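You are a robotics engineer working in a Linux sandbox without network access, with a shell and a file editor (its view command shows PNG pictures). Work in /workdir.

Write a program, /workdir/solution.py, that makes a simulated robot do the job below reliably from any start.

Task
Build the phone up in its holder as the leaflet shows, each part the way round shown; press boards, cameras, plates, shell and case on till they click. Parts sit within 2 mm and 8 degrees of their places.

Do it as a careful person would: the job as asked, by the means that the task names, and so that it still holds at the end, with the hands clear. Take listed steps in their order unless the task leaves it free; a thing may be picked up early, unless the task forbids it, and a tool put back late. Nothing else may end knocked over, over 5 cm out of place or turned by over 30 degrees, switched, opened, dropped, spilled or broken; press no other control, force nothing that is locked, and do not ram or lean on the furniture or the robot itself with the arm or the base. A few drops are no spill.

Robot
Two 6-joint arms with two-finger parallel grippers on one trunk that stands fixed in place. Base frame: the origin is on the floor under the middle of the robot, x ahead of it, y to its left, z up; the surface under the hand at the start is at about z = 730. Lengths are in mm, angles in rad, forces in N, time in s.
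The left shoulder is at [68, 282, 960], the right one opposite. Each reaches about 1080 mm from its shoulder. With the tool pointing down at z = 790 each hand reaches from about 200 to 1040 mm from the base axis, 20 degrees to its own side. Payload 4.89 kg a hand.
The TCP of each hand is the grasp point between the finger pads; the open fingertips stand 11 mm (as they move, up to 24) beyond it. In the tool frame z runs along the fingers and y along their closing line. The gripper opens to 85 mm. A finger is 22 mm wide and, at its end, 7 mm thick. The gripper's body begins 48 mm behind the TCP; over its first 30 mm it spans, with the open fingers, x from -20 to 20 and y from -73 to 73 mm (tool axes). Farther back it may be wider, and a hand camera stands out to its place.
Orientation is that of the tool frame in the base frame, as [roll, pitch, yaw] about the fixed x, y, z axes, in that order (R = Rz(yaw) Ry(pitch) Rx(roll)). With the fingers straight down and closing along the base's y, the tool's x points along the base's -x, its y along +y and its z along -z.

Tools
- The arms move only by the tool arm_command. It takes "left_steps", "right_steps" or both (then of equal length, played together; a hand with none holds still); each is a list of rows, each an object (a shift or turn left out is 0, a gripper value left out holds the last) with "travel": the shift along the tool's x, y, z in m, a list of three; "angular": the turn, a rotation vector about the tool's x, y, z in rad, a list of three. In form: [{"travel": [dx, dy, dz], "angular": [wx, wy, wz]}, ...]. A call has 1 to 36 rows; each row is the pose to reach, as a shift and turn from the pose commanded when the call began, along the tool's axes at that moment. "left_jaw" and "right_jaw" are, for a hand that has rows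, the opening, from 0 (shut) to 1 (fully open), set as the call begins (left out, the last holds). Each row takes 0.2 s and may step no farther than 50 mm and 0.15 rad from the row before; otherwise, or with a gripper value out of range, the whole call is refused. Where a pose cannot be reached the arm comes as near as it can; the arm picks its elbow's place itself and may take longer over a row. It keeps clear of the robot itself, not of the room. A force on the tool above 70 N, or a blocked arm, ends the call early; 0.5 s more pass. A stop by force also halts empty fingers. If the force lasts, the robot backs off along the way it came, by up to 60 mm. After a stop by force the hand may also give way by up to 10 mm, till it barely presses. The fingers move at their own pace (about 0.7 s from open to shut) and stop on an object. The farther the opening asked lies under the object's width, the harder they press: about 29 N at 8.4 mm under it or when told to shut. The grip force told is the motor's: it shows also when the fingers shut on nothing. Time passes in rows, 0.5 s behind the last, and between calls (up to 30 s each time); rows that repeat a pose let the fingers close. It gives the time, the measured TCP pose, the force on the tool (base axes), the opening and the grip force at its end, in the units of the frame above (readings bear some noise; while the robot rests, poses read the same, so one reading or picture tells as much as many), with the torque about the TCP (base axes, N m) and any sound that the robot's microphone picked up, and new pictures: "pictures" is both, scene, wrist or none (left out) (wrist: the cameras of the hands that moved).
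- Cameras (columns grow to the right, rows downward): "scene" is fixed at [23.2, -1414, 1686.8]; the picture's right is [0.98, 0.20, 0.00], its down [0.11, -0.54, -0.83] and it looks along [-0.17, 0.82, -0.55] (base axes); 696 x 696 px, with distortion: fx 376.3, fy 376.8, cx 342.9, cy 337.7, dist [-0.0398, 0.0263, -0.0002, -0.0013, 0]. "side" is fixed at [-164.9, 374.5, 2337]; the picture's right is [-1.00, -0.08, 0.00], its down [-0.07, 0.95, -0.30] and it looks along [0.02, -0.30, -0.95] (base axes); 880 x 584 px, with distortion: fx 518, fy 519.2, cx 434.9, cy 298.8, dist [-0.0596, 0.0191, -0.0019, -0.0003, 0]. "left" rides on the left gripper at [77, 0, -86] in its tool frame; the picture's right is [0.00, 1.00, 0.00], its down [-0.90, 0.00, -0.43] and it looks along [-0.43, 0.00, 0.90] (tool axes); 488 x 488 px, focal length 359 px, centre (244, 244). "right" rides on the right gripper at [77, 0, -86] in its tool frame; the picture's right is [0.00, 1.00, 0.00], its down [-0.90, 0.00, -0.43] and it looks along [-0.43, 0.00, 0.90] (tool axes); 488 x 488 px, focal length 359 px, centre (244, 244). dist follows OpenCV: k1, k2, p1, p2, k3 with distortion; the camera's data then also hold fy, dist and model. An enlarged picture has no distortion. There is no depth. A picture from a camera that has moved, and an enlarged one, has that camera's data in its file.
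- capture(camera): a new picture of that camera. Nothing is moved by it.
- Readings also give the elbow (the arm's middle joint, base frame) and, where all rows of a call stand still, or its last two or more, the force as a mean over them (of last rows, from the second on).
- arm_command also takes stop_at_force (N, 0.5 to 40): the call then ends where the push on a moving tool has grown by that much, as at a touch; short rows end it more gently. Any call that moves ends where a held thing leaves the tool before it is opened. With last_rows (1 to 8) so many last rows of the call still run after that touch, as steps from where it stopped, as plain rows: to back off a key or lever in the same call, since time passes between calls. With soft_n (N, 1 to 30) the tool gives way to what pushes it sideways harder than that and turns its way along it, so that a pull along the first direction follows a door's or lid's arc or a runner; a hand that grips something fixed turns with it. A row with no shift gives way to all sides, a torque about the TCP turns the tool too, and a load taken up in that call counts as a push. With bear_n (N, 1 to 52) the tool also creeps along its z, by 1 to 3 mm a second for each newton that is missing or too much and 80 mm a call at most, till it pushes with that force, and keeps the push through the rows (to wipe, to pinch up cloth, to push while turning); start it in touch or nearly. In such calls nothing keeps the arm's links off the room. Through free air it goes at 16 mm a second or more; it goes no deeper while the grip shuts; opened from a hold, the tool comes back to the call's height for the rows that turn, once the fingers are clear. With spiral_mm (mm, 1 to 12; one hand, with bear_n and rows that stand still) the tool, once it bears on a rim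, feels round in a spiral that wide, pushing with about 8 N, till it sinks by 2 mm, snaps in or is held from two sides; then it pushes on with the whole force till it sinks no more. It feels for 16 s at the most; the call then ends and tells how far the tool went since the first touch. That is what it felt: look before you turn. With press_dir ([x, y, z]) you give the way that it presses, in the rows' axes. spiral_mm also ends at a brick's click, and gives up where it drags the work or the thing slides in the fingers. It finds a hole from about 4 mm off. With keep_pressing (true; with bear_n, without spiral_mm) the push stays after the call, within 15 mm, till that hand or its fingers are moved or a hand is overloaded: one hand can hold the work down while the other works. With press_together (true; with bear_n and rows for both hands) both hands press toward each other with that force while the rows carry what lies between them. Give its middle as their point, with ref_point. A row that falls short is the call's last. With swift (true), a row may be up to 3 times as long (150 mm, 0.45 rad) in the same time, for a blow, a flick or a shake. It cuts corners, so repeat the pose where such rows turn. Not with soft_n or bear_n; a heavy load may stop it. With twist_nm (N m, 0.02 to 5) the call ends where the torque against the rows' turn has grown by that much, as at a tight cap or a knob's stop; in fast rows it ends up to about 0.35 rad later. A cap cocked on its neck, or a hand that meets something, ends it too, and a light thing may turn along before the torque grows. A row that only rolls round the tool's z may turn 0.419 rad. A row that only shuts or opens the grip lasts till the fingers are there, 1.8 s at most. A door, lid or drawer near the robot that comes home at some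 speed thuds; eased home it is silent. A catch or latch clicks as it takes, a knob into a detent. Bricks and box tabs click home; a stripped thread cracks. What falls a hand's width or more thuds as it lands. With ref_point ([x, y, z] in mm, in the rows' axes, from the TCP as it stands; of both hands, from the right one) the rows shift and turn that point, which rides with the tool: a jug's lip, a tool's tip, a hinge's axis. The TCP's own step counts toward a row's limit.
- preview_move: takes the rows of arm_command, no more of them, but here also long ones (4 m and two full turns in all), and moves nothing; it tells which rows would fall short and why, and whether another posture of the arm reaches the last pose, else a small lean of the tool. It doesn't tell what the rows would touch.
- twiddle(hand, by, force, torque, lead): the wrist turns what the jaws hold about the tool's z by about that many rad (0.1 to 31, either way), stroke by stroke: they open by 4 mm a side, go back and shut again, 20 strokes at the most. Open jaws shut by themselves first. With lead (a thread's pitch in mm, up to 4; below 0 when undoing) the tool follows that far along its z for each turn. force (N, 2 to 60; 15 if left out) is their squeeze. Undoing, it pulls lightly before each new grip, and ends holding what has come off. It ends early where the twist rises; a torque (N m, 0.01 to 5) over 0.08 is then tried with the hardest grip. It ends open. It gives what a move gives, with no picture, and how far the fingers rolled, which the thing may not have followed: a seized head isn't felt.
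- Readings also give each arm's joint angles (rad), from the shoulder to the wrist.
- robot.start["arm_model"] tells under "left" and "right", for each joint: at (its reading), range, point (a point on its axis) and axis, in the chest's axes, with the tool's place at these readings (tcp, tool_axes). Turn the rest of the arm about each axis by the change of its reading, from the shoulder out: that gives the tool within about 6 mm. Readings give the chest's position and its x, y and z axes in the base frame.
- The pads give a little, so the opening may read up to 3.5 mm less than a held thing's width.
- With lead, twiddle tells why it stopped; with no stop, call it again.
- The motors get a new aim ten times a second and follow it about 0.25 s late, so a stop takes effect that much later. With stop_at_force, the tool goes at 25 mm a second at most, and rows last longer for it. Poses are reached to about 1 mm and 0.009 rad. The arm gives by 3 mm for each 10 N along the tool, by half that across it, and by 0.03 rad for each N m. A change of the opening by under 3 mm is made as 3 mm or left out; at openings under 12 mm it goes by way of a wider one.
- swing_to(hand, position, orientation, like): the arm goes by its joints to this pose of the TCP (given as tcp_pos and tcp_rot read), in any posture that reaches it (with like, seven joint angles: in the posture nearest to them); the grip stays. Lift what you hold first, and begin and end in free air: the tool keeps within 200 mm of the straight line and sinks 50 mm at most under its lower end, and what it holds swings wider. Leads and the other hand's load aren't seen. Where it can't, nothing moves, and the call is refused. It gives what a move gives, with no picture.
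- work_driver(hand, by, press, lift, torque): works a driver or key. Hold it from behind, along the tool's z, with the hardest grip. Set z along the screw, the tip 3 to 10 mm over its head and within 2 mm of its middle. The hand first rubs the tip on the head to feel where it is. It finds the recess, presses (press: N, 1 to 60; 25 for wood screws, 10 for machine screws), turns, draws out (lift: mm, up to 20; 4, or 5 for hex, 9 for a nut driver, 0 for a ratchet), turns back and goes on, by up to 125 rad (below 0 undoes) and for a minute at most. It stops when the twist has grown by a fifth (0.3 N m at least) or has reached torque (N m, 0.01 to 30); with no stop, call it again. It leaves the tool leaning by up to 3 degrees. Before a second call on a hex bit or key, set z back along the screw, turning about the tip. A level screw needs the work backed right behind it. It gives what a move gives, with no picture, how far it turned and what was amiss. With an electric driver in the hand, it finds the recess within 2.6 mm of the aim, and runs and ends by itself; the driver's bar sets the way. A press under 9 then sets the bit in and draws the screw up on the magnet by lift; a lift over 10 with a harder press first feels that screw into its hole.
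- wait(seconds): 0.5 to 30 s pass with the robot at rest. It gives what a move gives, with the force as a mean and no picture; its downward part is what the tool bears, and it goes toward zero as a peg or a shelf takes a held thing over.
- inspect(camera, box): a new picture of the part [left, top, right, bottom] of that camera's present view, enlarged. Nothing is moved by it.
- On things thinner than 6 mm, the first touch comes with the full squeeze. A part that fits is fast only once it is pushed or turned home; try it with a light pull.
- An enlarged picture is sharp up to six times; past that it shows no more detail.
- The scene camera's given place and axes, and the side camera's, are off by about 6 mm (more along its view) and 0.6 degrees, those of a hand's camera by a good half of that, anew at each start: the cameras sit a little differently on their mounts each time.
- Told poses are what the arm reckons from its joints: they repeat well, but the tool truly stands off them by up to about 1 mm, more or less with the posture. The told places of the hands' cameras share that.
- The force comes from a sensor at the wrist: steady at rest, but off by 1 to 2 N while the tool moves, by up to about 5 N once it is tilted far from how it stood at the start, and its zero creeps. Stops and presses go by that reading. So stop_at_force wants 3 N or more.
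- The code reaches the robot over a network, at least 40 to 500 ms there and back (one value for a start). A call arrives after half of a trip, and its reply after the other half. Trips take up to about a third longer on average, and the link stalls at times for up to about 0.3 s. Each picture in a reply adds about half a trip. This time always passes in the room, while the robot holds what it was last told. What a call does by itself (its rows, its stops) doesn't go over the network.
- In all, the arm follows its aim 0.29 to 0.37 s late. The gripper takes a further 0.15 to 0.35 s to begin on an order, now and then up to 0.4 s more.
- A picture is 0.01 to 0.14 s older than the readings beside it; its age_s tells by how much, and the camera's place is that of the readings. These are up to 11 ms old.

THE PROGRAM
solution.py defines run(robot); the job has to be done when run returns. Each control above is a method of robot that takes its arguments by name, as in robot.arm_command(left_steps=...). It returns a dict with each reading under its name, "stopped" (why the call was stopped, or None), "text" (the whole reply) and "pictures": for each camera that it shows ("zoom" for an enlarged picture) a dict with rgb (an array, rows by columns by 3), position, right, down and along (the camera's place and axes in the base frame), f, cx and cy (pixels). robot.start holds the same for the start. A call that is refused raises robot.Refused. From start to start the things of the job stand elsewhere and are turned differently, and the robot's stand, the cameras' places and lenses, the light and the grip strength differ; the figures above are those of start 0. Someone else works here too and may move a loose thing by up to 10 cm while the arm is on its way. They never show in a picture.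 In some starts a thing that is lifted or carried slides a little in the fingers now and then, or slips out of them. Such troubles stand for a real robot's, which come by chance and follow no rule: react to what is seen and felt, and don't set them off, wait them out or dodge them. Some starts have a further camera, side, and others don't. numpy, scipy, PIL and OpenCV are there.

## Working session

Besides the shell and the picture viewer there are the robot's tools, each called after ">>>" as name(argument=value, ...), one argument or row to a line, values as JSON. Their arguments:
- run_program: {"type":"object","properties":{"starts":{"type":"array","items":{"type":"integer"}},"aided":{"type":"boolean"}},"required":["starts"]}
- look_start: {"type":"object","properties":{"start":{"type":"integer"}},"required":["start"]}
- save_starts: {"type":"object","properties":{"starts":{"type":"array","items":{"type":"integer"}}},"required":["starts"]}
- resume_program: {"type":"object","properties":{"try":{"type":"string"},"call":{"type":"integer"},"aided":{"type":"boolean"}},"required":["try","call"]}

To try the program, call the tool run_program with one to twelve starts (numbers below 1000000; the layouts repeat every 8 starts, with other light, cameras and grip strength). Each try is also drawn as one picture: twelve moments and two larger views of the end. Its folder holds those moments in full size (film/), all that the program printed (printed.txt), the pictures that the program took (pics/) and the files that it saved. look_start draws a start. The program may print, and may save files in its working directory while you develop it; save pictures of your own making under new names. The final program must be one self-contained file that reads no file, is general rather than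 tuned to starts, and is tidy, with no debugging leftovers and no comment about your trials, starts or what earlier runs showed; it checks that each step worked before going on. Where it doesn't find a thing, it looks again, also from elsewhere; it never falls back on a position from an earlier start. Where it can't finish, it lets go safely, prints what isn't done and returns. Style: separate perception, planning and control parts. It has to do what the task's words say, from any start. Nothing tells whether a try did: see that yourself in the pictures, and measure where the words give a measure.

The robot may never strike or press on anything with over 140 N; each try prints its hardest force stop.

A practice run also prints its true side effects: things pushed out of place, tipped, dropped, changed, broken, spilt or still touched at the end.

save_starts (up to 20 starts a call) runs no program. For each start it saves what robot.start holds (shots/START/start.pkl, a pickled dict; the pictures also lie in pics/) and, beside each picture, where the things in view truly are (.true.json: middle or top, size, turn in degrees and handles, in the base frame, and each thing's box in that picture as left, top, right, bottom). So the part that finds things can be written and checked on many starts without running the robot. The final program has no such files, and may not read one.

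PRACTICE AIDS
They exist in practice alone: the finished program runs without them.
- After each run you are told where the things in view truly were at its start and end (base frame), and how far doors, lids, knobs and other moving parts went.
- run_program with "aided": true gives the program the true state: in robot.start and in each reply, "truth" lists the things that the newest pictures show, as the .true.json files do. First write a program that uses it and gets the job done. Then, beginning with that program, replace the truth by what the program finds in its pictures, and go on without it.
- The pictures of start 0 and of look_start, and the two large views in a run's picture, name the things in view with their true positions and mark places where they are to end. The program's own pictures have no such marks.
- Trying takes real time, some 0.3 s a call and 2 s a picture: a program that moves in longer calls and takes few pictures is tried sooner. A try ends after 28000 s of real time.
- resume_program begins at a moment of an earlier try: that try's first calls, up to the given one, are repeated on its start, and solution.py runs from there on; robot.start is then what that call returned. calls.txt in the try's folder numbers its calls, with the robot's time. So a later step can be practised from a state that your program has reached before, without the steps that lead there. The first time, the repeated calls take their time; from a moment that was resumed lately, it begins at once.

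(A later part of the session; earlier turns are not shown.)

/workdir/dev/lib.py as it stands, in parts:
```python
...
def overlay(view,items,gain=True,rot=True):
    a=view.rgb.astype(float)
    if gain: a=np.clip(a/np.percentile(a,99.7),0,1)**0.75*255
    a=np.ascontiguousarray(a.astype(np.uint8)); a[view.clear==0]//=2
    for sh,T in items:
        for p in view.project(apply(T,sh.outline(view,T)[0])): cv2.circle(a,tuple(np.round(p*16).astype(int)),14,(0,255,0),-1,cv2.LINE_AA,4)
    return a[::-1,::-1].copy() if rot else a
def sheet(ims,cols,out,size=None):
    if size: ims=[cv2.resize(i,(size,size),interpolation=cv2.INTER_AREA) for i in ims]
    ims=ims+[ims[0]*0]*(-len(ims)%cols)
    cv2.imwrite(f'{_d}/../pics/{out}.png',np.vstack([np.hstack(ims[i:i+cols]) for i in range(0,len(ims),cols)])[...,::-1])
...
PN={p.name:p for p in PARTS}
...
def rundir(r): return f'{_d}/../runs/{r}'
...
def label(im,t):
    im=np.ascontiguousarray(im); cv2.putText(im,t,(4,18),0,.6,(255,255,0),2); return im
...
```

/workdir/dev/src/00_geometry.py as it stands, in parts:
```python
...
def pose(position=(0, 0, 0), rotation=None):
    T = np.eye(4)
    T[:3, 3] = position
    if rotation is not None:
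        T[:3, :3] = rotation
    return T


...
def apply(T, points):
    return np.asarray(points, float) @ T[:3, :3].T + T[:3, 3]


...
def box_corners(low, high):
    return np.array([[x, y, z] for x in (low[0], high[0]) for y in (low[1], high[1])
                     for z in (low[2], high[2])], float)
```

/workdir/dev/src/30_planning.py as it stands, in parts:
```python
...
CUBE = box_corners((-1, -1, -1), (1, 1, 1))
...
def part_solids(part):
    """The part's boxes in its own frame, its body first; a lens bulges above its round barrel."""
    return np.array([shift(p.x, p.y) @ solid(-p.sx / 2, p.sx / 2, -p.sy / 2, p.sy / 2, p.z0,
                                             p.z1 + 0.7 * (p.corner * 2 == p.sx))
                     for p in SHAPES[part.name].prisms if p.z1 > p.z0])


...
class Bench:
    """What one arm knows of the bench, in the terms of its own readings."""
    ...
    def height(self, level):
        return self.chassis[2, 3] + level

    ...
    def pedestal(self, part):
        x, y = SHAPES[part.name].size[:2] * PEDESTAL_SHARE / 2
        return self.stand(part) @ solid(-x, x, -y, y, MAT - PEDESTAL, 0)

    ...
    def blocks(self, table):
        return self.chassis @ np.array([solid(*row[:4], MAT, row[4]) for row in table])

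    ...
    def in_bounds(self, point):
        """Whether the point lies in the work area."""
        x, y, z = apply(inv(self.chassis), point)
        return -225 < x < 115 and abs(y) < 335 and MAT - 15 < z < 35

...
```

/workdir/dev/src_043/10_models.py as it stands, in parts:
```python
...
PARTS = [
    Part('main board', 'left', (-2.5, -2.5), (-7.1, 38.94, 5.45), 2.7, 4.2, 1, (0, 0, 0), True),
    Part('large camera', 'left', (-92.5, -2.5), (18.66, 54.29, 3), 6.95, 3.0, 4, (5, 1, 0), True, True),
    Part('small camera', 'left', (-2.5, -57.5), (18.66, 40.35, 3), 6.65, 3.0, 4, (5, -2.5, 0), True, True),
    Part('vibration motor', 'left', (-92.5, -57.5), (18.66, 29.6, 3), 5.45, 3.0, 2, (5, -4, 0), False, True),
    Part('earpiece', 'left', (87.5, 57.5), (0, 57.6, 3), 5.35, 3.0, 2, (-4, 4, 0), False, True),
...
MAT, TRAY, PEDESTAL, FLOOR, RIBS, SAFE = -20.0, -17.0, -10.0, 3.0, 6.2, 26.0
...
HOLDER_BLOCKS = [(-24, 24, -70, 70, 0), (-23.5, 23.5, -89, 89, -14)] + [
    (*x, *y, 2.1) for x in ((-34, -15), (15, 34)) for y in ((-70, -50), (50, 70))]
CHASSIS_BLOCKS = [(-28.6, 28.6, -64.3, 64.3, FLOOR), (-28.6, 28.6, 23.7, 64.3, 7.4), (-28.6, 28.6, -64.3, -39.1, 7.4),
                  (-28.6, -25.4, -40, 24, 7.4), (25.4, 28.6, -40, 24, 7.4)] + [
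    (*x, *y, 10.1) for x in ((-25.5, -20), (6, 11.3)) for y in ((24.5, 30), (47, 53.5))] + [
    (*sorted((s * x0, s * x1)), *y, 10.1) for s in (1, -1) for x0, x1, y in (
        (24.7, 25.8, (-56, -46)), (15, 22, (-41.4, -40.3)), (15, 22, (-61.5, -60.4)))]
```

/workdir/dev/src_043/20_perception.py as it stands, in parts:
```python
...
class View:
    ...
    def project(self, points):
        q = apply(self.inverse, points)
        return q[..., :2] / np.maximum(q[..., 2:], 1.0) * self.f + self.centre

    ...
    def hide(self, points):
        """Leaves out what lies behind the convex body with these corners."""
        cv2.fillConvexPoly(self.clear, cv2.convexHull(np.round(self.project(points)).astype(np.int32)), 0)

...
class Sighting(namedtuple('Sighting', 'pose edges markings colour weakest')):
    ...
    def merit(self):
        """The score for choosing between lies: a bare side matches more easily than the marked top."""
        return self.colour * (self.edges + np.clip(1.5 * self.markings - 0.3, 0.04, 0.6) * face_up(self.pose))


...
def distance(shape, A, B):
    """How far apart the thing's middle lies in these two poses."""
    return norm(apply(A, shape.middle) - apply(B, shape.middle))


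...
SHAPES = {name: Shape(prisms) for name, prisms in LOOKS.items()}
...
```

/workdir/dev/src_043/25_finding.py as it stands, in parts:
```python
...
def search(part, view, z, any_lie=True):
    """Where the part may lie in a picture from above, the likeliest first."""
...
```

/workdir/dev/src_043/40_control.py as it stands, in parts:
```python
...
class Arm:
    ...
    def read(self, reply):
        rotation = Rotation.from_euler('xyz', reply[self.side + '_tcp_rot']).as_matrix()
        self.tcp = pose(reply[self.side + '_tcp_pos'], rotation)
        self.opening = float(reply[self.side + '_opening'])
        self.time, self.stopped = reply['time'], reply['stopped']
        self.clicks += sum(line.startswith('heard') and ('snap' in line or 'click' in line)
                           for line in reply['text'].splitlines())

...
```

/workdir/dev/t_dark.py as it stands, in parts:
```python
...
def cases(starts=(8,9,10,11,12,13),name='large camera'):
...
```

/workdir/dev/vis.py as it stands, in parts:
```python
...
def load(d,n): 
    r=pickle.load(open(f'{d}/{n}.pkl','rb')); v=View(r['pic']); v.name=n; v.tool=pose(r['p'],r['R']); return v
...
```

```bash
cd /workdir/dev && sed -n 1,300p src/20_perception.py
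```

```text
# ======================================================================================
# Perception: fitting a model to pictures
# ======================================================================================

def rounded_rectangle(sx, sy, radius):
    if radius <= 0:
        return np.array([[sx, sy], [-sx, sy], [-sx, -sy], [sx, -sy]]) / 2
    arcs = [np.array([a * (sx / 2 - radius), b * (sy / 2 - radius)])
            + radius * np.array([np.cos(t), np.sin(t)])
            for k, (a, b) in enumerate(((1, 1), (-1, 1), (-1, -1), (1, -1)))
            for t in (k + np.linspace(0, 1, 6)) * np.pi / 2]
    return np.array(arcs)


def prism_hull(p):
    rings = []
    for a in (0.0, np.pi / 4, np.pi / 2) if p.fillet else (0.0,):
        inset, rise = p.fillet * (1 - np.cos(a)), p.fillet * (1 - np.sin(a))
        ring = rounded_rectangle(p.sx - 2 * inset, p.sy - 2 * inset, max(p.corner, p.fillet) - inset) + (p.x, p.y)
        rings += [np.c_[ring, np.full(len(ring), z)] for z in (p.z0 + rise, p.z1 - rise)]
    return np.vstack(rings)


def prism_edges(p, spacing):
    """Points on a prism's edges: place, direction, both faces' normals, outward direction, radius."""
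    corner = max(p.corner - p.fillet, 0.0)
    hx, hy = p.sx / 2 - p.fillet - corner, p.sy / 2 - p.fillet - corner
    z0, z1 = p.z0 + p.fillet, p.z1 - p.fillet
    centre, rim, rows = np.array([p.x, p.y, 0.0]), [], []

    def spread(length, least):
        count = max(least, round(length / spacing))
        return (np.arange(count) + 0.5) / count

    for k in range(4):
        n = turn(EZ, k * np.pi / 2)[:3, 0]
        t = np.cross(EZ, n)
        depth, half = (hx, hy) if k % 2 == 0 else (hy, hx)
        pivot = centre + depth * n + half * t
        if half > 0.9:
            rim += [(centre + (depth + corner) * n + (2 * u - 1) * (half - 0.3) * t, n) for u in spread(2 * half, 2)]
        if corner > 0:
            for a in spread(corner * np.pi / 2, 1) * np.pi / 2:
                m = np.cos(a) * n + np.sin(a) * t
                rim.append((pivot + corner * m, m))
        elif z1 - z0 > 2.5:
            rows += [(pivot + (z0 + u * (z1 - z0)) * EZ, EZ, n, t, n + t) for u in spread(z1 - z0, 2)]
    for point, n in rim:
        t = np.cross(EZ, n)
        if p.z0 == p.z1:
            rows.append((point + p.z1 * EZ, t, EZ, -EZ, n))
        else:
            rows += [(point + z1 * EZ, t, EZ, n, n + EZ), (point + z0 * EZ, t, -EZ, n, n - EZ)]
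    return np.array(rows).reshape(-1, 5, 3)


class Shape:
    """A thing's looks: which edges and colours a camera sees of it."""

    def __init__(self, prisms):
        self.prisms = prisms
        self.up = None      # if set, the faces show that did while this direction of its own frame was up
        frames = [np.eye(3) if p.face is None else p.face[:3, :3] for p in prisms]
        self.hulls = [prism_hull(p) @ R.T for p, R in zip(prisms, frames)]
        points = np.vstack(self.hulls)
        self.low, self.high = points.min(0), points.max(0)
        self.size, self.middle = self.high - self.low, (self.low + self.high) / 2
        self.radius = norm(self.size) / 2
        self.corners = box_corners(self.low, self.high)
        spacing = np.clip(self.radius / 14, 0.9, 2.5)
        found = [(k, prism_edges(p, spacing) @ frames[k].T) for k, p in enumerate(prisms) if p.traced]
        self.edges = np.concatenate([rows for _, rows in found])
        self.owner = np.concatenate([np.full(len(rows), k + 1) for k, rows in found])
        self.fillet = np.array([0.0] + [p.fillet for p in prisms])[self.owner]
        self.markings = [k + 1 for k, p in enumerate(prisms) if k and p.face is None]
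        self.tints = tint(np.array([(0, 0, 0)] + [p.colour for p in prisms], np.float32))

    def paint(self, view, T):
        """A label image of the thing in that view: each pixel's prism, counted from 1."""
        eye = apply(inv(T), view.eye)
        labels = np.zeros(view.rgb.shape[:2], np.uint8)
        order = [k for k, p in enumerate(self.prisms) if p.face is None]
        up = T[2, :3] if self.up is None else self.up
        lit = [k for k, p in enumerate(self.prisms) if p.face is not None and up @ p.face[:3, 2] > 0.7]
        if eye[2] < self.prisms[0].z1:
            order = [k for k in reversed(order) if self.prisms[k].z1 > self.prisms[k].z0] + lit
        else:
            order[1:1] = lit
        for k in order:
            hull = cv2.convexHull(np.round(view.project(apply(T, self.hulls[k])) * 16).astype(np.int32))
            cv2.fillConvexPoly(labels, hull, k + 1, shift=4)
        return labels

    def outline(self, view, T, labels=None):
        """The visible edge points and their outward directions (own frame), and their indices."""
        place, along, first, second, out = self.edges.transpose(1, 0, 2)
        sight = unit(place - apply(inv(T), view.eye))
        across = unit(np.cross(along, sight))
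        across *= np.sign((across * out).sum(1))[:, None]
        points = place + self.fillet[:, None] * across
        keep = (((first * sight).sum(1) < 0) != ((second * sight).sum(1) < 0)) & (np.abs((along * sight).sum(1)) < 0.9)
        labels = self.paint(view, T) if labels is None else labels
        pixels = view.project(apply(T, points))
        step = 2 * unit(view.project(apply(T, points + 0.1 * across)) - pixels)
        behind = pick_pixels(labels, pixels + step)
        keep &= pick_pixels(labels, pixels - step) == self.owner
        keep &= (behind != self.owner) & np.any(self.tints[behind] != self.tints[self.owner], axis=1)
        keep &= pick_pixels(view.clear, pixels) > 0
        darker = np.minimum(self.tints[behind, 0], self.tints[self.owner, 0])
        keep &= (pick_pixels(view.burnt, pixels) == 0) | (darker < PALE)
        keep &= (first[:, 2] > 0.5) | (apply(T, points)[:, 2] > view.rim)
        return points[keep], along[keep], np.flatnonzero(keep)


def pick_pixels(image, pixels):
    """The image's values at these pixels; 0 outside."""
    u, v = np.round(pixels).astype(int).T
    inside = (u >= 0) & (v >= 0) & (u < image.shape[1]) & (v < image.shape[0])
    return image[v * inside, u * inside] * inside


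OPPONENT = np.array([[1, 1, 1], [4, -4, 0], [2.4, 2.4, -4.8]], np.float32)
DARK_FLOOR = 45
PALE = 6.3          # an edge between two tints that are brighter than this vanishes where a picture is burnt out
VIEW_SLACK = 0.3


def tint(rgb):
    """Colour as log brightness and two hues that hardly depend on the light."""
    channels = rgb @ OPPONENT.T
    total = channels[..., :1] + DARK_FLOOR
    return np.concatenate([np.log(total), channels[..., 1:] / total], -1)


def told_pose(picture):
    u, _, v = np.linalg.svd(np.array([picture['right'], picture['down'], picture['along']], float).T)
    return pose(picture['position'], u @ v)


class View:
    """A hand camera's picture, with the camera's nominal pose and how it sits off that."""

    def __init__(self, picture, nominal, mount):
        self.rgb, self.nominal = np.asarray(picture['rgb']), nominal
        self.f = float(picture['f'])
        self.centre = np.array([picture['cx'], picture['cy']], float) - 0.5
        self.tint = tint(self.rgb.astype(np.float32))
        self.channels = self.rgb.astype(np.float32) @ OPPONENT.T
        self.clear = np.zeros(self.rgb.shape[:2], np.uint8)
        self.clear[4:-4, 4:-4] = 1
        self.burnt = cv2.erode((self.rgb.min(2) > 248).astype(np.uint8), np.ones((3, 3), np.uint8))
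        self.rim = -np.inf      # under this height, walls hide a thing's sides
        self.fields = {}
        spots = np.mgrid[20:len(self.rgb) - 20:24, 20:len(self.rgb) - 20:24].reshape(2, -1).T
        self.grain = np.median(edge_profiles(self, spots, np.tile([1.0, 0.0], (len(spots), 1)), 2)[1])
        self.remount(mount)

    def remount(self, mount):
        self.pose = self.nominal @ mount
        self.eye, self.inverse = self.pose[:3, 3], inv(self.pose)

    def project(self, points):
        q = apply(self.inverse, points)
        return q[..., :2] / np.maximum(q[..., 2:], 1.0) * self.f + self.centre

    def ray(self, pixel):
        return unit(self.pose[:3, :3] @ np.r_[(pixel - self.centre) / self.f, 1.0])

    def ground(self, pixel, z):
        ray = self.ray(np.asarray(pixel, float))
        return self.eye + ray * (z - self.eye[2]) / ray[2]

    def scale(self, point):
        """Pixels per mm at that point."""
        return self.f / max(apply(self.inverse, point)[2], 1.0)

    def shows(self, point):
        return bool(pick_pixels(self.clear, self.project([point]))[0])

    def hide(self, points):
        """Leaves out what lies behind the convex body with these corners."""
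        cv2.fillConvexPoly(self.clear, cv2.convexHull(np.round(self.project(points)).astype(np.int32)), 0)

    def unhidden(self):
        twin = copy.copy(self)
        twin.clear = np.pad(np.ones_like(self.clear[4:-4, 4:-4]), 4)
        return twin

    def field(self, step):
        """Edge direction (as a doubled angle) and tint on a grid of that many pixels."""
        if step not in self.fields:
            smooth = cv2.GaussianBlur(self.tint, (0, 0), max(0.8, 0.4 * step))
            gx, gy = (cv2.Sobel(smooth, cv2.CV_32F, *d, scale=max(2, step) / 8) for d in ((1, 0), (0, 1)))
            double = np.dstack([(gx * gx - gy * gy).sum(2), (2 * gx * gy).sum(2)])
            double /= (gx * gx + gy * gy).sum(2)[..., None] + 0.07 ** 2
            double = cv2.GaussianBlur(double, (0, 0), 0.5 * step)
            self.fields[step] = np.ascontiguousarray(np.dstack([double, smooth])[::step, ::step].transpose(2, 0, 1))
        return self.fields[step]


def tint_agreement(seen, expected):
    """1 where the tints (first axis) are alike, falling to 0."""
    hue = (seen[1] - expected[1]) ** 2 + (seen[2] - expected[2]) ** 2
    return np.exp(-((seen[0] - expected[0]) / 0.9) ** 2 - hue / 0.55 ** 2)


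def face_samples(shape, view, labels, count=48):
    """Pixels inside the thing's faces, with the tint to expect and a weight that favours small faces."""
    x, y, w, h = cv2.boundingRect(labels)
    patch = cv2.copyMakeBorder(labels[y:y + h, x:x + w], 1, 1, 1, 1, cv2.BORDER_CONSTANT) if w else labels[:1, :1] * 0
    square = np.ones((3, 3), np.uint8)
    v, u = np.nonzero((patch > 0) & (cv2.erode(patch, square) == cv2.dilate(patch, square)))
    pixels, tints = np.c_[u + x - 1, v + y - 1], shape.tints[patch[v, u]]
    visible = pick_pixels(view.clear, pixels) > 0
    pixels, tints = pixels[visible], tints[visible]
    if len(pixels) < 4:
        return np.zeros((0, 2)), np.zeros((0, 3))
    _, group, sizes = np.unique(tints[:, 0], return_inverse=True, return_counts=True)
    order = np.argsort(group, kind='stable')
    weight = np.cumsum(sizes[group[order]] ** -0.5)
    chosen = order[np.searchsorted(weight, (np.arange(count) + 0.5) / count * weight[-1])]
    return pixels[chosen], tints[chosen]


def match_map(shape, view, T, reach, step):
    """How well the thing, posed so, matches the picture at each shift of up to reach grid steps."""
    labels = shape.paint(view, T)
    points, along, _ = shape.outline(view, T, labels)
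    inner, tints = face_samples(shape, view, labels)
    if len(points) < 8 or not len(inner):
        return np.zeros((2 * reach + 1,) * 2)
    few = slice(None, None, len(points) // 90 + 1)
    pixels = view.project(apply(T, points[few]))
    tx, ty = unit(view.project(apply(T, points[few] + 0.1 * along[few])) - pixels).T
    key = (step, reach)
    if key not in view.fields:
        padded = np.pad(view.field(step), ((0, 0), (reach, reach + 1), (reach, reach + 1)))
        view.fields[key] = np.lib.stride_tricks.sliding_window_view(padded, (2 * reach + 1,) * 2, axis=(1, 2))
    windows = view.fields[key]
    u, v = np.round(pixels / step).astype(int).T
    edges = np.tensordot(np.array([ty * ty - tx * tx, -2 * tx * ty], np.float32), windows[:2, v, u], 2) / len(u)
    u, v = np.round(inner / step).astype(int).T
    return edges + tint_agreement(windows[2:, v, u], tints.T[..., None, None]).mean(0)


def best_shift(shape, view, T, reach_mm, cell_mm):
    """The best match near T: its score and the pixel where the thing's middle then lies."""
    middle = apply(T, shape.middle)
    scale = view.scale(middle)
    step = max(1, round(cell_mm * scale))
    reach = int(np.ceil(reach_mm * scale / step))
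    scores = match_map(shape, view, T, reach, step)
    v, u = np.unravel_index(scores.argmax(), scores.shape)
    return scores[v, u], view.project(middle) + (np.array([u, v]) - reach) * step


def edge_profiles(view, pixels, normals, reach):
    """Edge strength across each model edge, at steps of half a pixel."""
    offsets = np.arange(-reach - 3, reach + 3.01, 0.5)
    along = np.c_[normals[:, 1], -normals[:, 0]]
    profile = 0
    for side in (-2.0, -0.7, 0.7, 2.0):
        at = ((pixels + side * along)[:, None] + offsets[:, None] * normals[:, None]).astype(np.float32)
        profile = profile + cv2.remap(view.channels, at[..., 0], at[..., 1], cv2.INTER_LINEAR,
                                      borderMode=cv2.BORDER_REPLICATE) / 4
    slope = norm(2 * gaussian_filter1d(profile, 2.0, axis=1, order=1) * (1, 0.7, 0.7), axis=2)
    slope /= profile[..., 0].mean(1, keepdims=True) + DARK_FLOOR
    return offsets[5:-5], slope[:, 5:-5]


def trace(shape, view, T, reach):
    """Matches the model's edge points to the picture's edges within reach pixels.

    Gives the points (own frame), the pixels found, the edges' normals and a weight from 0 to 1.
    """
    points, along, _ = shape.outline(view, T)
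    if not len(points):
        return points, np.zeros((0, 2)), np.zeros((0, 2)), np.zeros(0)
    pixels = view.project(apply(T, points))
    tangent = unit(view.project(apply(T, points + 0.1 * along)) - pixels)
    normals = np.c_[-tangent[:, 1], tangent[:, 0]]
    offsets, slope = edge_profiles(view, pixels, normals, np.ceil(reach))
    left, mid, right = slope[:, :-2], slope[:, 1:-1], slope[:, 2:]
    strength = mid ** 3 / (mid ** 3 + (0.012 + 2.5 * view.grain) ** 3) * ((mid >= left) & (mid > right))
    best = (strength * mid ** 0.4 * np.exp(-(offsets[1:-1] / reach) ** 2)).argmax(1)
    at = np.arange(len(best)), best
    bend = np.minimum(left[at] - 2 * mid[at] + right[at], -1e-9)
    offset = offsets[1:-1][best] + np.clip(0.25 * (left[at] - right[at]) / bend, -0.5, 0.5)
    return points, pixels + offset[:, None] * normals, normals, strength[at]


class Sighting(namedtuple('Sighting', 'pose edges markings colour weakest')):
    """A fitted pose, and how far the pictures bear out all its edges, those on its top and its colours,
    and the edges of the direction that shows worst."""

    def score(self):
        return self.edges + 0.5 * self.colour

    def framed(self):
        """Marked down if it has no markings and isn't bounded all round, like a stripe on the table."""
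```

View /workdir/pics/a.png

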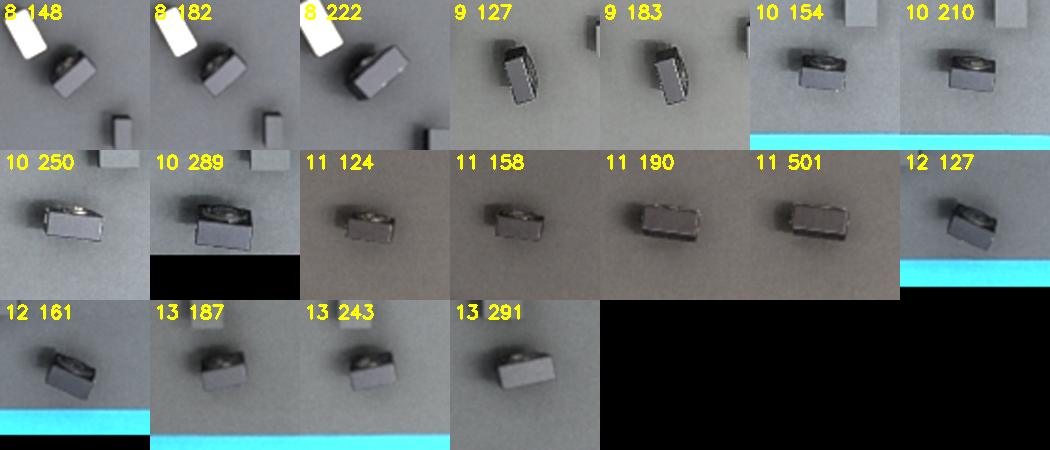

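```bash
cd /workdir/dev && sed -n 300,425p src/20_perception.py; sed -n 231,325p src/30_planning.py
```

```text
        """Marked down if it has no markings and isn't bounded all round, like a stripe on the table."""
        return self._replace(edges=min(self.edges, 0.2 + 1.3 * max(self.weakest, self.markings)))

    def merit(self):
        """The score for choosing between lies: a bare side matches more easily than the marked top."""
        return self.colour * (self.edges + np.clip(1.5 * self.markings - 0.3, 0.04, 0.6) * face_up(self.pose))


def refine(shape, views, T, reaches=(8, 5, 3, 2), prior=None):
    """Moves T till the model's edges lie on the pictures' edges.

    Each view may be off by a little, as the arm's readings are. The prior is a pose and a
    6 x 6 weight matrix for deviations from it, in the thing's frame.
    """
    count = len(views)
    slack = np.zeros((count, 3))
    for reach in reaches:
        traced = [trace(shape, view, shift(*d) @ T, reach) for view, d in zip(views, slack)]
        for _ in range(3):
            H = np.diag([0.5] * 3 + [0.5 * shape.radius ** 2] * 3 + [VIEW_SLACK ** -2] * 3 * count)
            g = np.r_[np.zeros(6), -slack.ravel() / VIEW_SLACK ** 2]
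            for k, (view, (points, found, normals, weight)) in enumerate(zip(views, traced)):
                own = shift(*slack[k]) @ T
                q = apply(view.inverse @ own, points)
                miss = ((found - view.project(apply(own, points))) * normals).sum(1)
                pull = np.c_[normals, -(normals * q[:, :2]).sum(1) / q[:, 2]] * view.f / q[:, 2:] @ view.inverse[:3, :3]
                J = np.zeros((len(points), len(g)))
                J[:, :3], J[:, 6 + 3 * k:9 + 3 * k] = pull @ T[:3, :3], pull * (count > 1)
                J[:, 3:6] = np.cross(points, J[:, :3])
                w = 0.3 * weight / (1 + (miss / (0.35 * reach)) ** 2)
                H, g = H + (J.T * w) @ J, g + J.T @ (w * miss)
            if prior is not None:
                H[:6, :6] += prior[1]
                g[:6] += prior[1] @ untwist(inv(T) @ prior[0])
            step = np.linalg.solve(H, g)
            T, slack = T @ twist(step), slack + step[6:].reshape(-1, 3)
    return Sighting(T, *support(shape, views, [shift(*d) @ T for d in slack]))


def support(shape, views, poses):
    """What the views bear out of the thing at these poses, as the figures of a sighting, each from 0 to 1."""
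    edges, marked, axes, tints, kinds = [], [], [], [], []
    for view, T in zip(views, poses):
        labels = shape.paint(view, T)
        _, along, index = shape.outline(view, T, labels)
        points, found, _, weight = trace(shape, view, T, 2)
        edges.append(weight * np.exp(-(norm(found - view.project(apply(T, points)), axis=1) / 1.5) ** 2))
        marked.append(np.isin(shape.owner[index], shape.markings))
        axes.append(np.abs(along).argmax(1))
        pixels, expected = face_samples(shape, view, labels, 120)
        u, v = pixels.astype(int).T
        tints.append(tint_agreement(view.tint[v, u].T, expected.T))
        kinds.append(expected[:, 0])
    edges, marked, axes, tints, kinds = (np.concatenate(values) for values in (edges, marked, axes, tints, kinds))
    faces = [kinds == kind for kind in np.unique(kinds)]
    colour = np.prod([tints[face].mean() ** face.mean() for face in faces]) if faces else 0.0
    directions = [edges[axes == k] for k in range(3) if abs(poses[0][2, k]) < 0.7]
    weakest = min((share.mean() for share in directions if len(share) > 5), default=0.0)
    return edges.sum() / max(len(edges), 12), edges[marked].sum() / max(marked.sum(), 12), colour, weakest


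def meeting_point(views, pixels):
    """The point nearest to the rays through these pixels, and by how much they miss it."""
    across = [np.eye(3) - np.outer(r, r) for r in (v.ray(p) for v, p in zip(views, pixels))]
    point = np.linalg.solve(sum(across), sum(A @ v.eye for A, v in zip(across, views)))
    return point, max(norm(A @ (point - v.eye)) for A, v in zip(across, views))


def centred(shape, T, point):
    """T shifted so that the thing's middle lies at that point."""
    return placed(T, point - T[:3, :3] @ shape.middle)


def distance(shape, A, B):
    """How far apart the thing's middle lies in these two poses."""
    return norm(apply(A, shape.middle) - apply(B, shape.middle))


def best_matches(shape, view, guesses, reach_mm, cell_mm):
    """Each guess shifted across the view to where it matches best: scores and poses, the best first."""
    matches = []
    for T in guesses:
        score, pixel = best_shift(shape, view, T, reach_mm, cell_mm)
        away = norm(apply(T, shape.middle) - view.eye)
        matches.append((score, centred(shape, T, view.eye + away * view.ray(pixel))))
    return sorted(matches, key=lambda match: -match[0])


def leanings(shape, T, turns, tilts):
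    """T turned about the vertical and leant to eight sides, about the thing's middle."""
    leans = [np.eye(4)] + [turn((np.cos(a), np.sin(a), 0), t) for t in tilts for a in np.arange(8) * np.pi / 4]
    middle = apply(T, shape.middle)
    return [centred(shape, turn(EZ, heading_of(T) + a) @ lean @ turn(EZ, -heading_of(T)) @ T, middle)
            for a in turns for lean in leans]


def heading_of(T):
    """The heading of the first of the thing's axes that lies about level."""
    k = 0 if abs(T[2, 0]) < 0.8 else 1
    return np.arctan2(T[1, k], T[0, k])


def stereo_fit(shape, views, guesses, keep):
    """The pose that fits two or more close views best, starting from these guesses."""
    cell, reach = np.clip(shape.radius / 35, 0.35, 1.0), 8 + shape.radius / 5

    def ranked(poses):
        matches = []
        for T in poses:
            scores, pixels = zip(*(best_shift(shape, view, T, reach, cell) for view in views))
            point, miss = meeting_point(views, pixels)
            matches.append((np.mean(scores) - 0.1 * max(miss - cell, 0), centred(shape, T, point)))
        return [T for _, T in sorted(matches, key=lambda match: -match[0])]

    starts = ranked(guesses)[:keep]
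    fit = max((refine(shape, views, T, (10, 7, 5, 3, 2)) for T in starts), key=Sighting.score)
    if fit.edges > 0.65 or shape.radius < 12:
        return fit
    T = starts[0]
    for angle in rad([8, 8, 6, 4, 2]):
        turns = [turn(axis, sign * angle) for axis in np.eye(3) for sign in (1, -1)]
        T = ranked([T] + [centred(shape, R @ T, apply(T, shape.middle)) for R in turns])[0]
    return max(fit, refine(shape, views, T, (10, 7, 5, 3, 2)), key=Sighting.score)


SHAPES = {name: Shape(prisms) for name, prisms in LOOKS.items()}
class Bench:
    """What one arm knows of the bench, in the terms of its own readings."""

    def __init__(self, side, chassis, fitted, reachable):
        self.side, self.chassis, self.fitted, self.reachable = side, chassis, fitted, reachable
        self.tray = None
        self.loose = {}     # where the parts that aren't fitted were last known
        self.failed = []    # the tip frames of grasps that did not hold
        self.sighted = []   # each part and pose that a handling has set out from

    def height(self, level):
        return self.chassis[2, 3] + level

    def seat(self, part):
        return self.chassis @ shift(*part.seat)

    def stand(self, part):
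        return self.tray @ shift(*part.stand, PEDESTAL - TRAY)

    def pedestal(self, part):
        x, y = SHAPES[part.name].size[:2] * PEDESTAL_SHARE / 2
        return self.stand(part) @ solid(-x, x, -y, y, MAT - PEDESTAL, 0)

    def over_chassis(self, point):
        return bool(np.all(np.abs(apply(inv(self.chassis), point)[:2]) < SHAPES['chassis'].size[:2] / 2))

    def blocks(self, table):
        return self.chassis @ np.array([solid(*row[:4], MAT, row[4]) for row in table])

    def supports(self):
        """The table, the holder, the tray and its pedestals."""
        x, y = SHAPES['tray'].size[:2] / 2
        table = self.chassis @ solid(-500, 500, -600, 600, MAT - 30, MAT)
        tray = self.tray @ solid(-x, x, -y, y, MAT - TRAY - 5, 0)
        pedestals = [self.pedestal(part) for part in PARTS if part.side == self.side]
        return np.array([table, tray, *self.blocks(HOLDER_BLOCKS), *pedestals])

    def neighbours(self, but):
        """The loose parts, with room for what a distant picture leaves open."""
        return [S for part, T in self.loose.items() if part != but for S in grown(T @ part_solids(part), 1, 3)]

    def surroundings(self):
        """The unknown things behind and beside the work area."""
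        return self.chassis @ np.array([shift(110, 0, MAT) @ turn(EY, rad(27)) @ solid(0, 300, -600, 600, 0, 400),
                                        solid(-250, 200, 340, 600, MAT, 115), solid(-250, 200, -600, -340, MAT, 115)])

    def obstacles(self, but):
        """All that the hand must keep off."""
        fitted = [S for part in self.fitted if part != but for S in self.seat(part) @ part_solids(part)]
        phone = [*self.blocks(CHASSIS_BLOCKS), *fitted]
        return np.array([*self.supports(), *self.surroundings(), *phone, *self.neighbours(but)])

    def in_bounds(self, point):
        """Whether the point lies in the work area."""
        x, y, z = apply(inv(self.chassis), point)
        return -225 < x < 115 and abs(y) < 335 and MAT - 15 < z < 35

    def has_room(self, tips):
        """Whether the open hand, with its tip frame there, keeps off the surroundings."""
        return headroom(tips @ hand_solids(WIDEST), grown(self.surroundings(), -5, 0))[0] <= 0

    def can_lie(self, part, T):
        """Whether a part at T neither floats nor is sunk into what bears it, nor sticks backwards in the slot."""
        solids = T @ part_solids(part)
        if part is SIM and self.in_slot(T @ turn(EZ, np.pi)):
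            return False
        if self.over_chassis(apply(T, SHAPES[part.name].middle)) and corners_of(solids)[:, 2].min() < self.height(-1):
            return False
        sunk = headroom(grown(solids[:1], -1.5, 0), self.supports())[0] > 2.5
        return not sunk and headroom(grown(solids, 1.5, 0), self.obstacles(part))[0] > -3

    def doubt(self, part, T):
        """What speaks against a part at T: that it can't lie so, or that handling it from there changed nothing."""
        before = sum(distance(SHAPES[part.name], T, P) < 2 and T[2, :3] @ P[2, :3] > 0.94
                     for other, P in self.sighted if other == part)
        return 0.5 * (not self.can_lie(part, self.rested(part, T))) + 0.04 * before

    def rested(self, part, T):
        """A measured pose, levelled if it is nearly level and set on what bears it if it nearly is."""
        shape = SHAPES[part.name]
        if angle_between(T, levelled(T)) < rad(4):
            T = centred(shape, levelled(T), apply(T, shape.middle))
            levels = (MAT, TRAY, PEDESTAL, FLOOR)
        else:
            levels = (MAT, TRAY)
        lowest = corners_of(T @ part_solids(part))[:, 2].min()
        bearing = [self.height(level) - lowest for level in levels]
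        gap = min(bearing, key=abs)
        return shift(z=gap) @ T if abs(gap) < 1.4 else T

    def fallen(self, part, T):
        """Where a part that is lost at T is likeliest to lie."""
        T = centred(SHAPES[part.name], levelled(T), apply(T, SHAPES[part.name].middle))
        return shift(z=headroom(T @ part_solids(part), self.obstacles(part))[0]) @ T
```

```bash
cd /workdir/dev && cat > t_dark3.py <<'E'
from t_dark import *
part=PN['large camera']; shape=SHAPES[part.name]
for s in (8,9,10,11,12,13):
    r=f'044_start{s}'; D=pickle.load(open(rundir(r)+'/dev.pkl','rb')); log=open(rundir(r)+'/printed.txt').read()
    c0=int(re.search(r'== main board \(call (\d+)',log).group(1))
    T=[e for e in D['rec'] if e['part']==part.name and e['kind']=='measure' and e['calls'][-1]<=c0][-1]['out']
    print(s,c0,np.round(T[:3,3]),np.round(T[2,:3],1))
    k=0
    for e in D['rec']:
        if e['part']==part.name and e['kind']=='measure' and e['calls'][0]>c0:
            k+=1
            d=distance(shape,e['out'],T)
            if d<15: print('   try',k,e['calls'],'d %.1f'%d,np.round(e['out'][2,:3],1),{a:(np.round(b,2) if np.ndim(b)<2 else '') for a,b in e.items() if a not in('part','kind','calls','out','in')})
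    print('   measures',k)
E
python3 t_dark3.py 2>&1 | cut -c1-250 | head -50; cat lib.py | head -60
```

```text
8 146 [456. 153. 741.] [-1. -0. -0.]
Traceback (most recent call last):
  File "/workdir/dev/t_dark3.py", line 13, in <module>
    if d<15: print('   try',k,e['calls'],'d %.1f'%d,np.round(e['out'][2,:3],1),{a:(np.round(b,2) if np.ndim(b)<2 else '') for a,b in e.items() if a not in('part','kind','calls','out','in')})
                                                                                   ~~~~~~~~^^^^^
TypeError: unsupported operand type(s) for *: 'NoneType' and 'float'
import glob, os, pickle, time, sys
_d=os.path.dirname(os.path.abspath(__file__))
for _f in sorted(glob.glob(_d+'/src/[0-9]*.py')): exec(compile(open(_f).read(),_f,'exec'))
np.set_printoptions(precision=2,suppress=True,linewidth=170)
def ld(s,n,m=np.eye(4),run='005'):
    pic=pickle.load(open(f'{_d}/../runs/{run}_start{s}/{n}.pkl','rb'))['pic']; return View(pic,told_pose(pic),m)
def overlay(view,items,gain=True,rot=True):
    a=view.rgb.astype(float)
    if gain: a=np.clip(a/np.percentile(a,99.7),0,1)**0.75*255
    a=np.ascontiguousarray(a.astype(np.uint8)); a[view.clear==0]//=2
    for sh,T in items:
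        for p in view.project(apply(T,sh.outline(view,T)[0])): cv2.circle(a,tuple(np.round(p*16).astype(int)),14,(0,255,0),-1,cv2.LINE_AA,4)
    return a[::-1,::-1].copy() if rot else a
def sheet(ims,cols,out,size=None):
    if size: ims=[cv2.resize(i,(size,size),interpolation=cv2.INTER_AREA) for i in ims]
    ims=ims+[ims[0]*0]*(-len(ims)%cols)
    cv2.imwrite(f'{_d}/../pics/{out}.png',np.vstack([np.hstack(ims[i:i+cols]) for i in range(0,len(ims),cols)])[...,::-1])
TN={'battery':'lithium battery','SIM carrier':'sim carrier'}
RIGHT=('battery','SIM carrier','rear shell','bumper case')
NAMES=[n for n in LOOKS if 'chassis' not in n and 'tray' not in n]
PN={p.name:p for p in PARTS}
def tviews(s,n,cal,ks=(0,1,2)): return [ld(s,TN.get(n,n).replace(' ','_')+str(k),cal[s,'r' if n in RIGHT else 'l'][0]) for k in ks]
def truth(s,n): return pickle.load(open(f'{_d}/../runs/005_start{s}/truth.pkl','rb'))[TN.get(n,n)]
import json
from PIL import Image
def rundir(r): return f'{_d}/../runs/{r}'
def recs(r): return pickle.load(open(rundir(r)+'/dev.pkl','rb'))['rec']
def rview(r,e,k=0):
    f=picfile(r,e['calls'][k])
    j=json.load(open(f[:-4]+'.json')); j['rgb']=np.array(Image.open(f).convert('RGB')); v=View(j,e['poses'][k],np.eye(4))
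    if e['clear']: v.clear=np.unpackbits(e['clear'][k])[:v.clear.size].reshape(v.clear.shape)
    return v
def label(im,t):
    im=np.ascontiguousarray(im); cv2.putText(im,t,(4,18),0,.6,(255,255,0),2); return im
def picfile(r,n):
    calls=[int(l.split()[0]) for l in open(rundir(r)+'/calls.txt') if 'inspect' in l or 'capture' in l]
    files=sorted((f for f in glob.glob(rundir(r)+'/pics/*.png') if not os.path.basename(f).startswith('000')),key=lambda f:int(os.path.basename(f).split('_')[0]))
    return files[calls.index(n)-(len(calls)-len(files))]
def rectify(v,F,a,b,s=20,grid=1):
    """the plane z=0 of frame F, x range a (to the right), y range b (upwards)"""
    X,Y=np.meshgrid(np.arange(a[0],a[1],1/s),np.arange(b[1],b[0],-1/s)); px=v.project(apply(F,np.dstack([X,Y,0*X]))).astype(np.float32)
    im=cv2.remap(v.rgb,px[...,0],px[...,1],cv2.INTER_CUBIC).astype(float); im=np.ascontiguousarray((np.clip(im/np.percentile(im,99.5),0,1)**.7*255).astype(np.uint8))
    for x in range(int(np.ceil(a[0])),int(a[1]),grid):
        u=int((x-a[0])*s); cv2.line(im,(u,0),(u,14 if x%5==0 else 6),(255,0,0),1)
        if x%5==0: cv2.putText(im,str(x),(u-8,28),0,.45,(255,0,0),1)
    for y in range(int(np.ceil(b[0])),int(b[1]),grid):
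        u=int((b[1]-y)*s); cv2.line(im,(0,u),(14 if y%5==0 else 6,u),(255,0,0),1)
        if y%5==0: cv2.putText(im,str(y),(16,u+4),0,.45,(255,0,0),1)
    return im
```

```bash
cd /workdir/dev && sed -i "s/,{a:(np.round.*$/,list(e.keys()) if s==8 else '', np.round(e.get('figs',e.get('score',0)) or 0,2))/" t_dark3.py && python3 t_dark3.py 2>&1 | cut -c1-250 | head -50; grep -n "rec" hooks.py | head
```

```text
8 146 [456. 153. 741.] [-1. -0. -0.]
   try 9 [224, 226] d 0.2 [-1. -0. -0.] ['kind', 'part', 'calls', 'poses', 'clear', 'T', 'out', 'tool', 'score', 'chassis'] [0.86 0.77]
   try 10 [235, 237, 239] d 0.4 [ 0. -1. -0.] ['kind', 'part', 'calls', 'poses', 'clear', 'T', 'out', 'tool', 'score', 'chassis'] [0.89 0.69]
   measures 12
9 125 [429. 226. 740.] [-1. -0. -0.]
   try 1 [185, 187] d 0.4 [-0.  1. -0.]  [0.81 0.82]
   measures 3
10 152 [418. 207. 740.] [-1. -0. -0.]
   try 28 [407, 410, 412] d 10.3 [ 0.  0. -1.]  [0.12 0.9 ]
   measures 80
11 122 [473. 227. 740.] [-1. -0. -0.]
   measures 92
12 125 [409. 233. 740.] [-1.  0. -0.]
   measures 95
13 184 [419. 189. 740.] [-1.  0. -0.]
   try 14 [306, 308] d 0.7 [-1.  0.  0.]  [0.73 0.73]
   measures 16
3:np.set_printoptions(precision=2, suppress=True, linewidth=170)
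36:def rec(kind, part, views, T, r, tool=None):
39:    rec('measure', part, views, T, r); b = WORKERS[part.side].bench
43:    def g(r, part, view, T, tool): rec(kind, part, [view], T, r, tool); print(' #%d %s %.2f/%.2f' % (SPY.n, kind, r.edges, r.colour), off(T, r.pose), 'open %.1f' % WORKERS[part.side].arm.opening)
47:    part = next(p for p in PARTS if SHAPES[p.name].prisms is imp.prisms); rec('in_hand', part, [view], T, r, tool)
50:def _ip(r, part, views, T): rec('in_place', part, views, T, r); print(' #%d in_place %.2f/%.2f/%.2f' % (SPY.n, *r[1:4]), off(T, r.pose))
123:        pickle.dump(dict(rec=REC, states=STATES, looked=LOOKED), open('dev.pkl', 'wb')); print('end call', SPY.n, 'cpu %.0f' % time.process_time()); print('.' * 1500 if os.environ.get('X') else ' ' * 2600 + '.')
```

```bash
cd /workdir/dev && cat > t_dark4.py <<'E'
from t_dark import *
import sys
part=PN['large camera']; shape=SHAPES[part.name]
def keep(v,points):
    inside=np.zeros_like(v.clear); cv2.fillConvexPoly(inside,cv2.convexHull(np.round(v.project(points)).astype(np.int32)),1); v.clear&=inside
def bench_of(s):
    D=pickle.load(open(rundir(f'044_start{s}')+'/dev.pkl','rb'))['states']; st=D[min(k for k in D if 'main board' in D[k]['fitted'])]['left']
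    b=Bench('left',st['chassis'],[PN['main board']],None); b.tray=st['tray']; b.loose={PN[n]:P for n,P in st['loose'].items()}; return b
if __name__=='__main__':
  ims=[]; seen={}
  for s,c,v0,T,st in cases():
    if v0.f<700: continue
    seen[s]=seen.get(s,0)+1
    if seen[s]>4: continue
    b=bench_of(s); line=f'{s} {c} f{v0.f:.0f} '
    if seen[s]==1: print({p.name:round(float(distance(shape,P,T))) for p,P in b.loose.items()})
    for mode in (0,1,2):
        v=copy.copy(v0); v.clear=v0.clear.copy()
        for p,P in b.loose.items():
            if p!=part:
                for S in P@part_solids(p): v.hide(apply(S,CUBE))
        for S in b.blocks(HOLDER_BLOCKS+CHASSIS_BLOCKS): v.hide(apply(S,CUBE))
        if mode>0: keep(v,apply(b.chassis,box_corners((-225,-335,MAT),(115,335,MAT))))
        if mode>1:
            for p in PARTS:
                if p.side=='left' and p!=part: v.hide(apply(b.pedestal(p),CUBE))
        res=[x for x in search(part,v,b.height(TRAY+4)) if b.in_bounds(x.pose[:3,3])]; k=[i for i,x in enumerate(res) if distance(shape,x.pose,T)<9]
        line+=' | %s %s'%(k,' '.join('%.2f'%x.merit() for x in res[:3]))
    print(line)
    im=overlay(v,[(shape,x.pose) for x in res[:4]],rot=False); cv2.circle(im,tuple(v.project(apply(T,shape.middle)).astype(int).tolist()),26,(255,0,0),1)
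    if seen[s]<3: ims.append(label(im[::-1,::-1],f'{s} {c}'))
  sheet(ims[:12],4,'a',330)
E
python3 t_dark4.py 2>&1 | cut -c1-250 | head -50
```

```text
{'antenna plate': 122, 'board shield': 148, 'loudspeaker': 65, 'charging board': 147, 'large camera': 187, 'vibration motor': 18, 'earpiece': 153, 'small camera': 90}
8 222 f729  | [1] 0.74 0.69 0.68 | [1] 0.74 0.69 0.68 | [0] 0.69 0.44 0.42
{'antenna plate': 105, 'board shield': 165, 'loudspeaker': 45, 'charging board': 202, 'large camera': 4, 'earpiece': 151, 'vibration motor': 98, 'small camera': 135}
9 127 f700  | [0, 3] 0.97 0.94 0.90 | [0, 3] 0.97 0.94 0.90 | [0, 2] 0.97 0.90 0.79
{'antenna plate': 136, 'board shield': 200, 'loudspeaker': 61, 'charging board': 210, 'earpiece': 173, 'vibration motor': 63, 'large camera': 202, 'small camera': 110}
10 250 f723  | [0] 0.69 0.60 0.59 | [0] 0.69 0.60 0.59 | [0] 0.69 0.49 0.39
10 289 f723  | [3] 0.76 0.73 0.67 | [3] 0.76 0.73 0.67 | [0] 0.63 0.61 0.40
10 309 f723  | [0] 0.66 0.63 0.47 | [0] 0.66 0.63 0.60 | [1] 0.69 0.66 0.47
10 377 f723  | [0] 0.65 0.55 0.36 | [0] 0.65 0.57 0.55 | [0] 0.65 0.40 0.39
{'antenna plate': 93, 'board shield': 143, 'loudspeaker': 46, 'charging board': 117, 'large camera': 185, 'vibration motor': 118, 'earpiece': 147, 'small camera': 100}
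11 124 f700  | [] 0.90 0.86 0.74 | [] 0.90 0.86 0.74 | [] 0.90 0.75 0.48
11 158 f700  | [] 0.94 0.86 0.76 | [] 0.94 0.86 0.76 | [] 0.94 0.66 0.48
11 190 f742  | [] 0.70 0.67 0.51 | [] 0.70 0.67 0.51 | [0] 0.74 0.53 0.46
11 501 f735  | [] 0.71 0.55 0.48 | [] 0.71 0.55 0.48 | [0] 0.77 0.48 0.46
{'antenna plate': 126, 'board shield': 199, 'loudspeaker': 53, 'charging board': 205, 'vibration motor': 65, 'small camera': 161, 'earpiece': 194, 'large camera': 68}
13 291 f723  | [2] 0.75 0.71 0.58 | [2] 0.75 0.71 0.58 | [0, 1] 0.65 0.58 0.47
```

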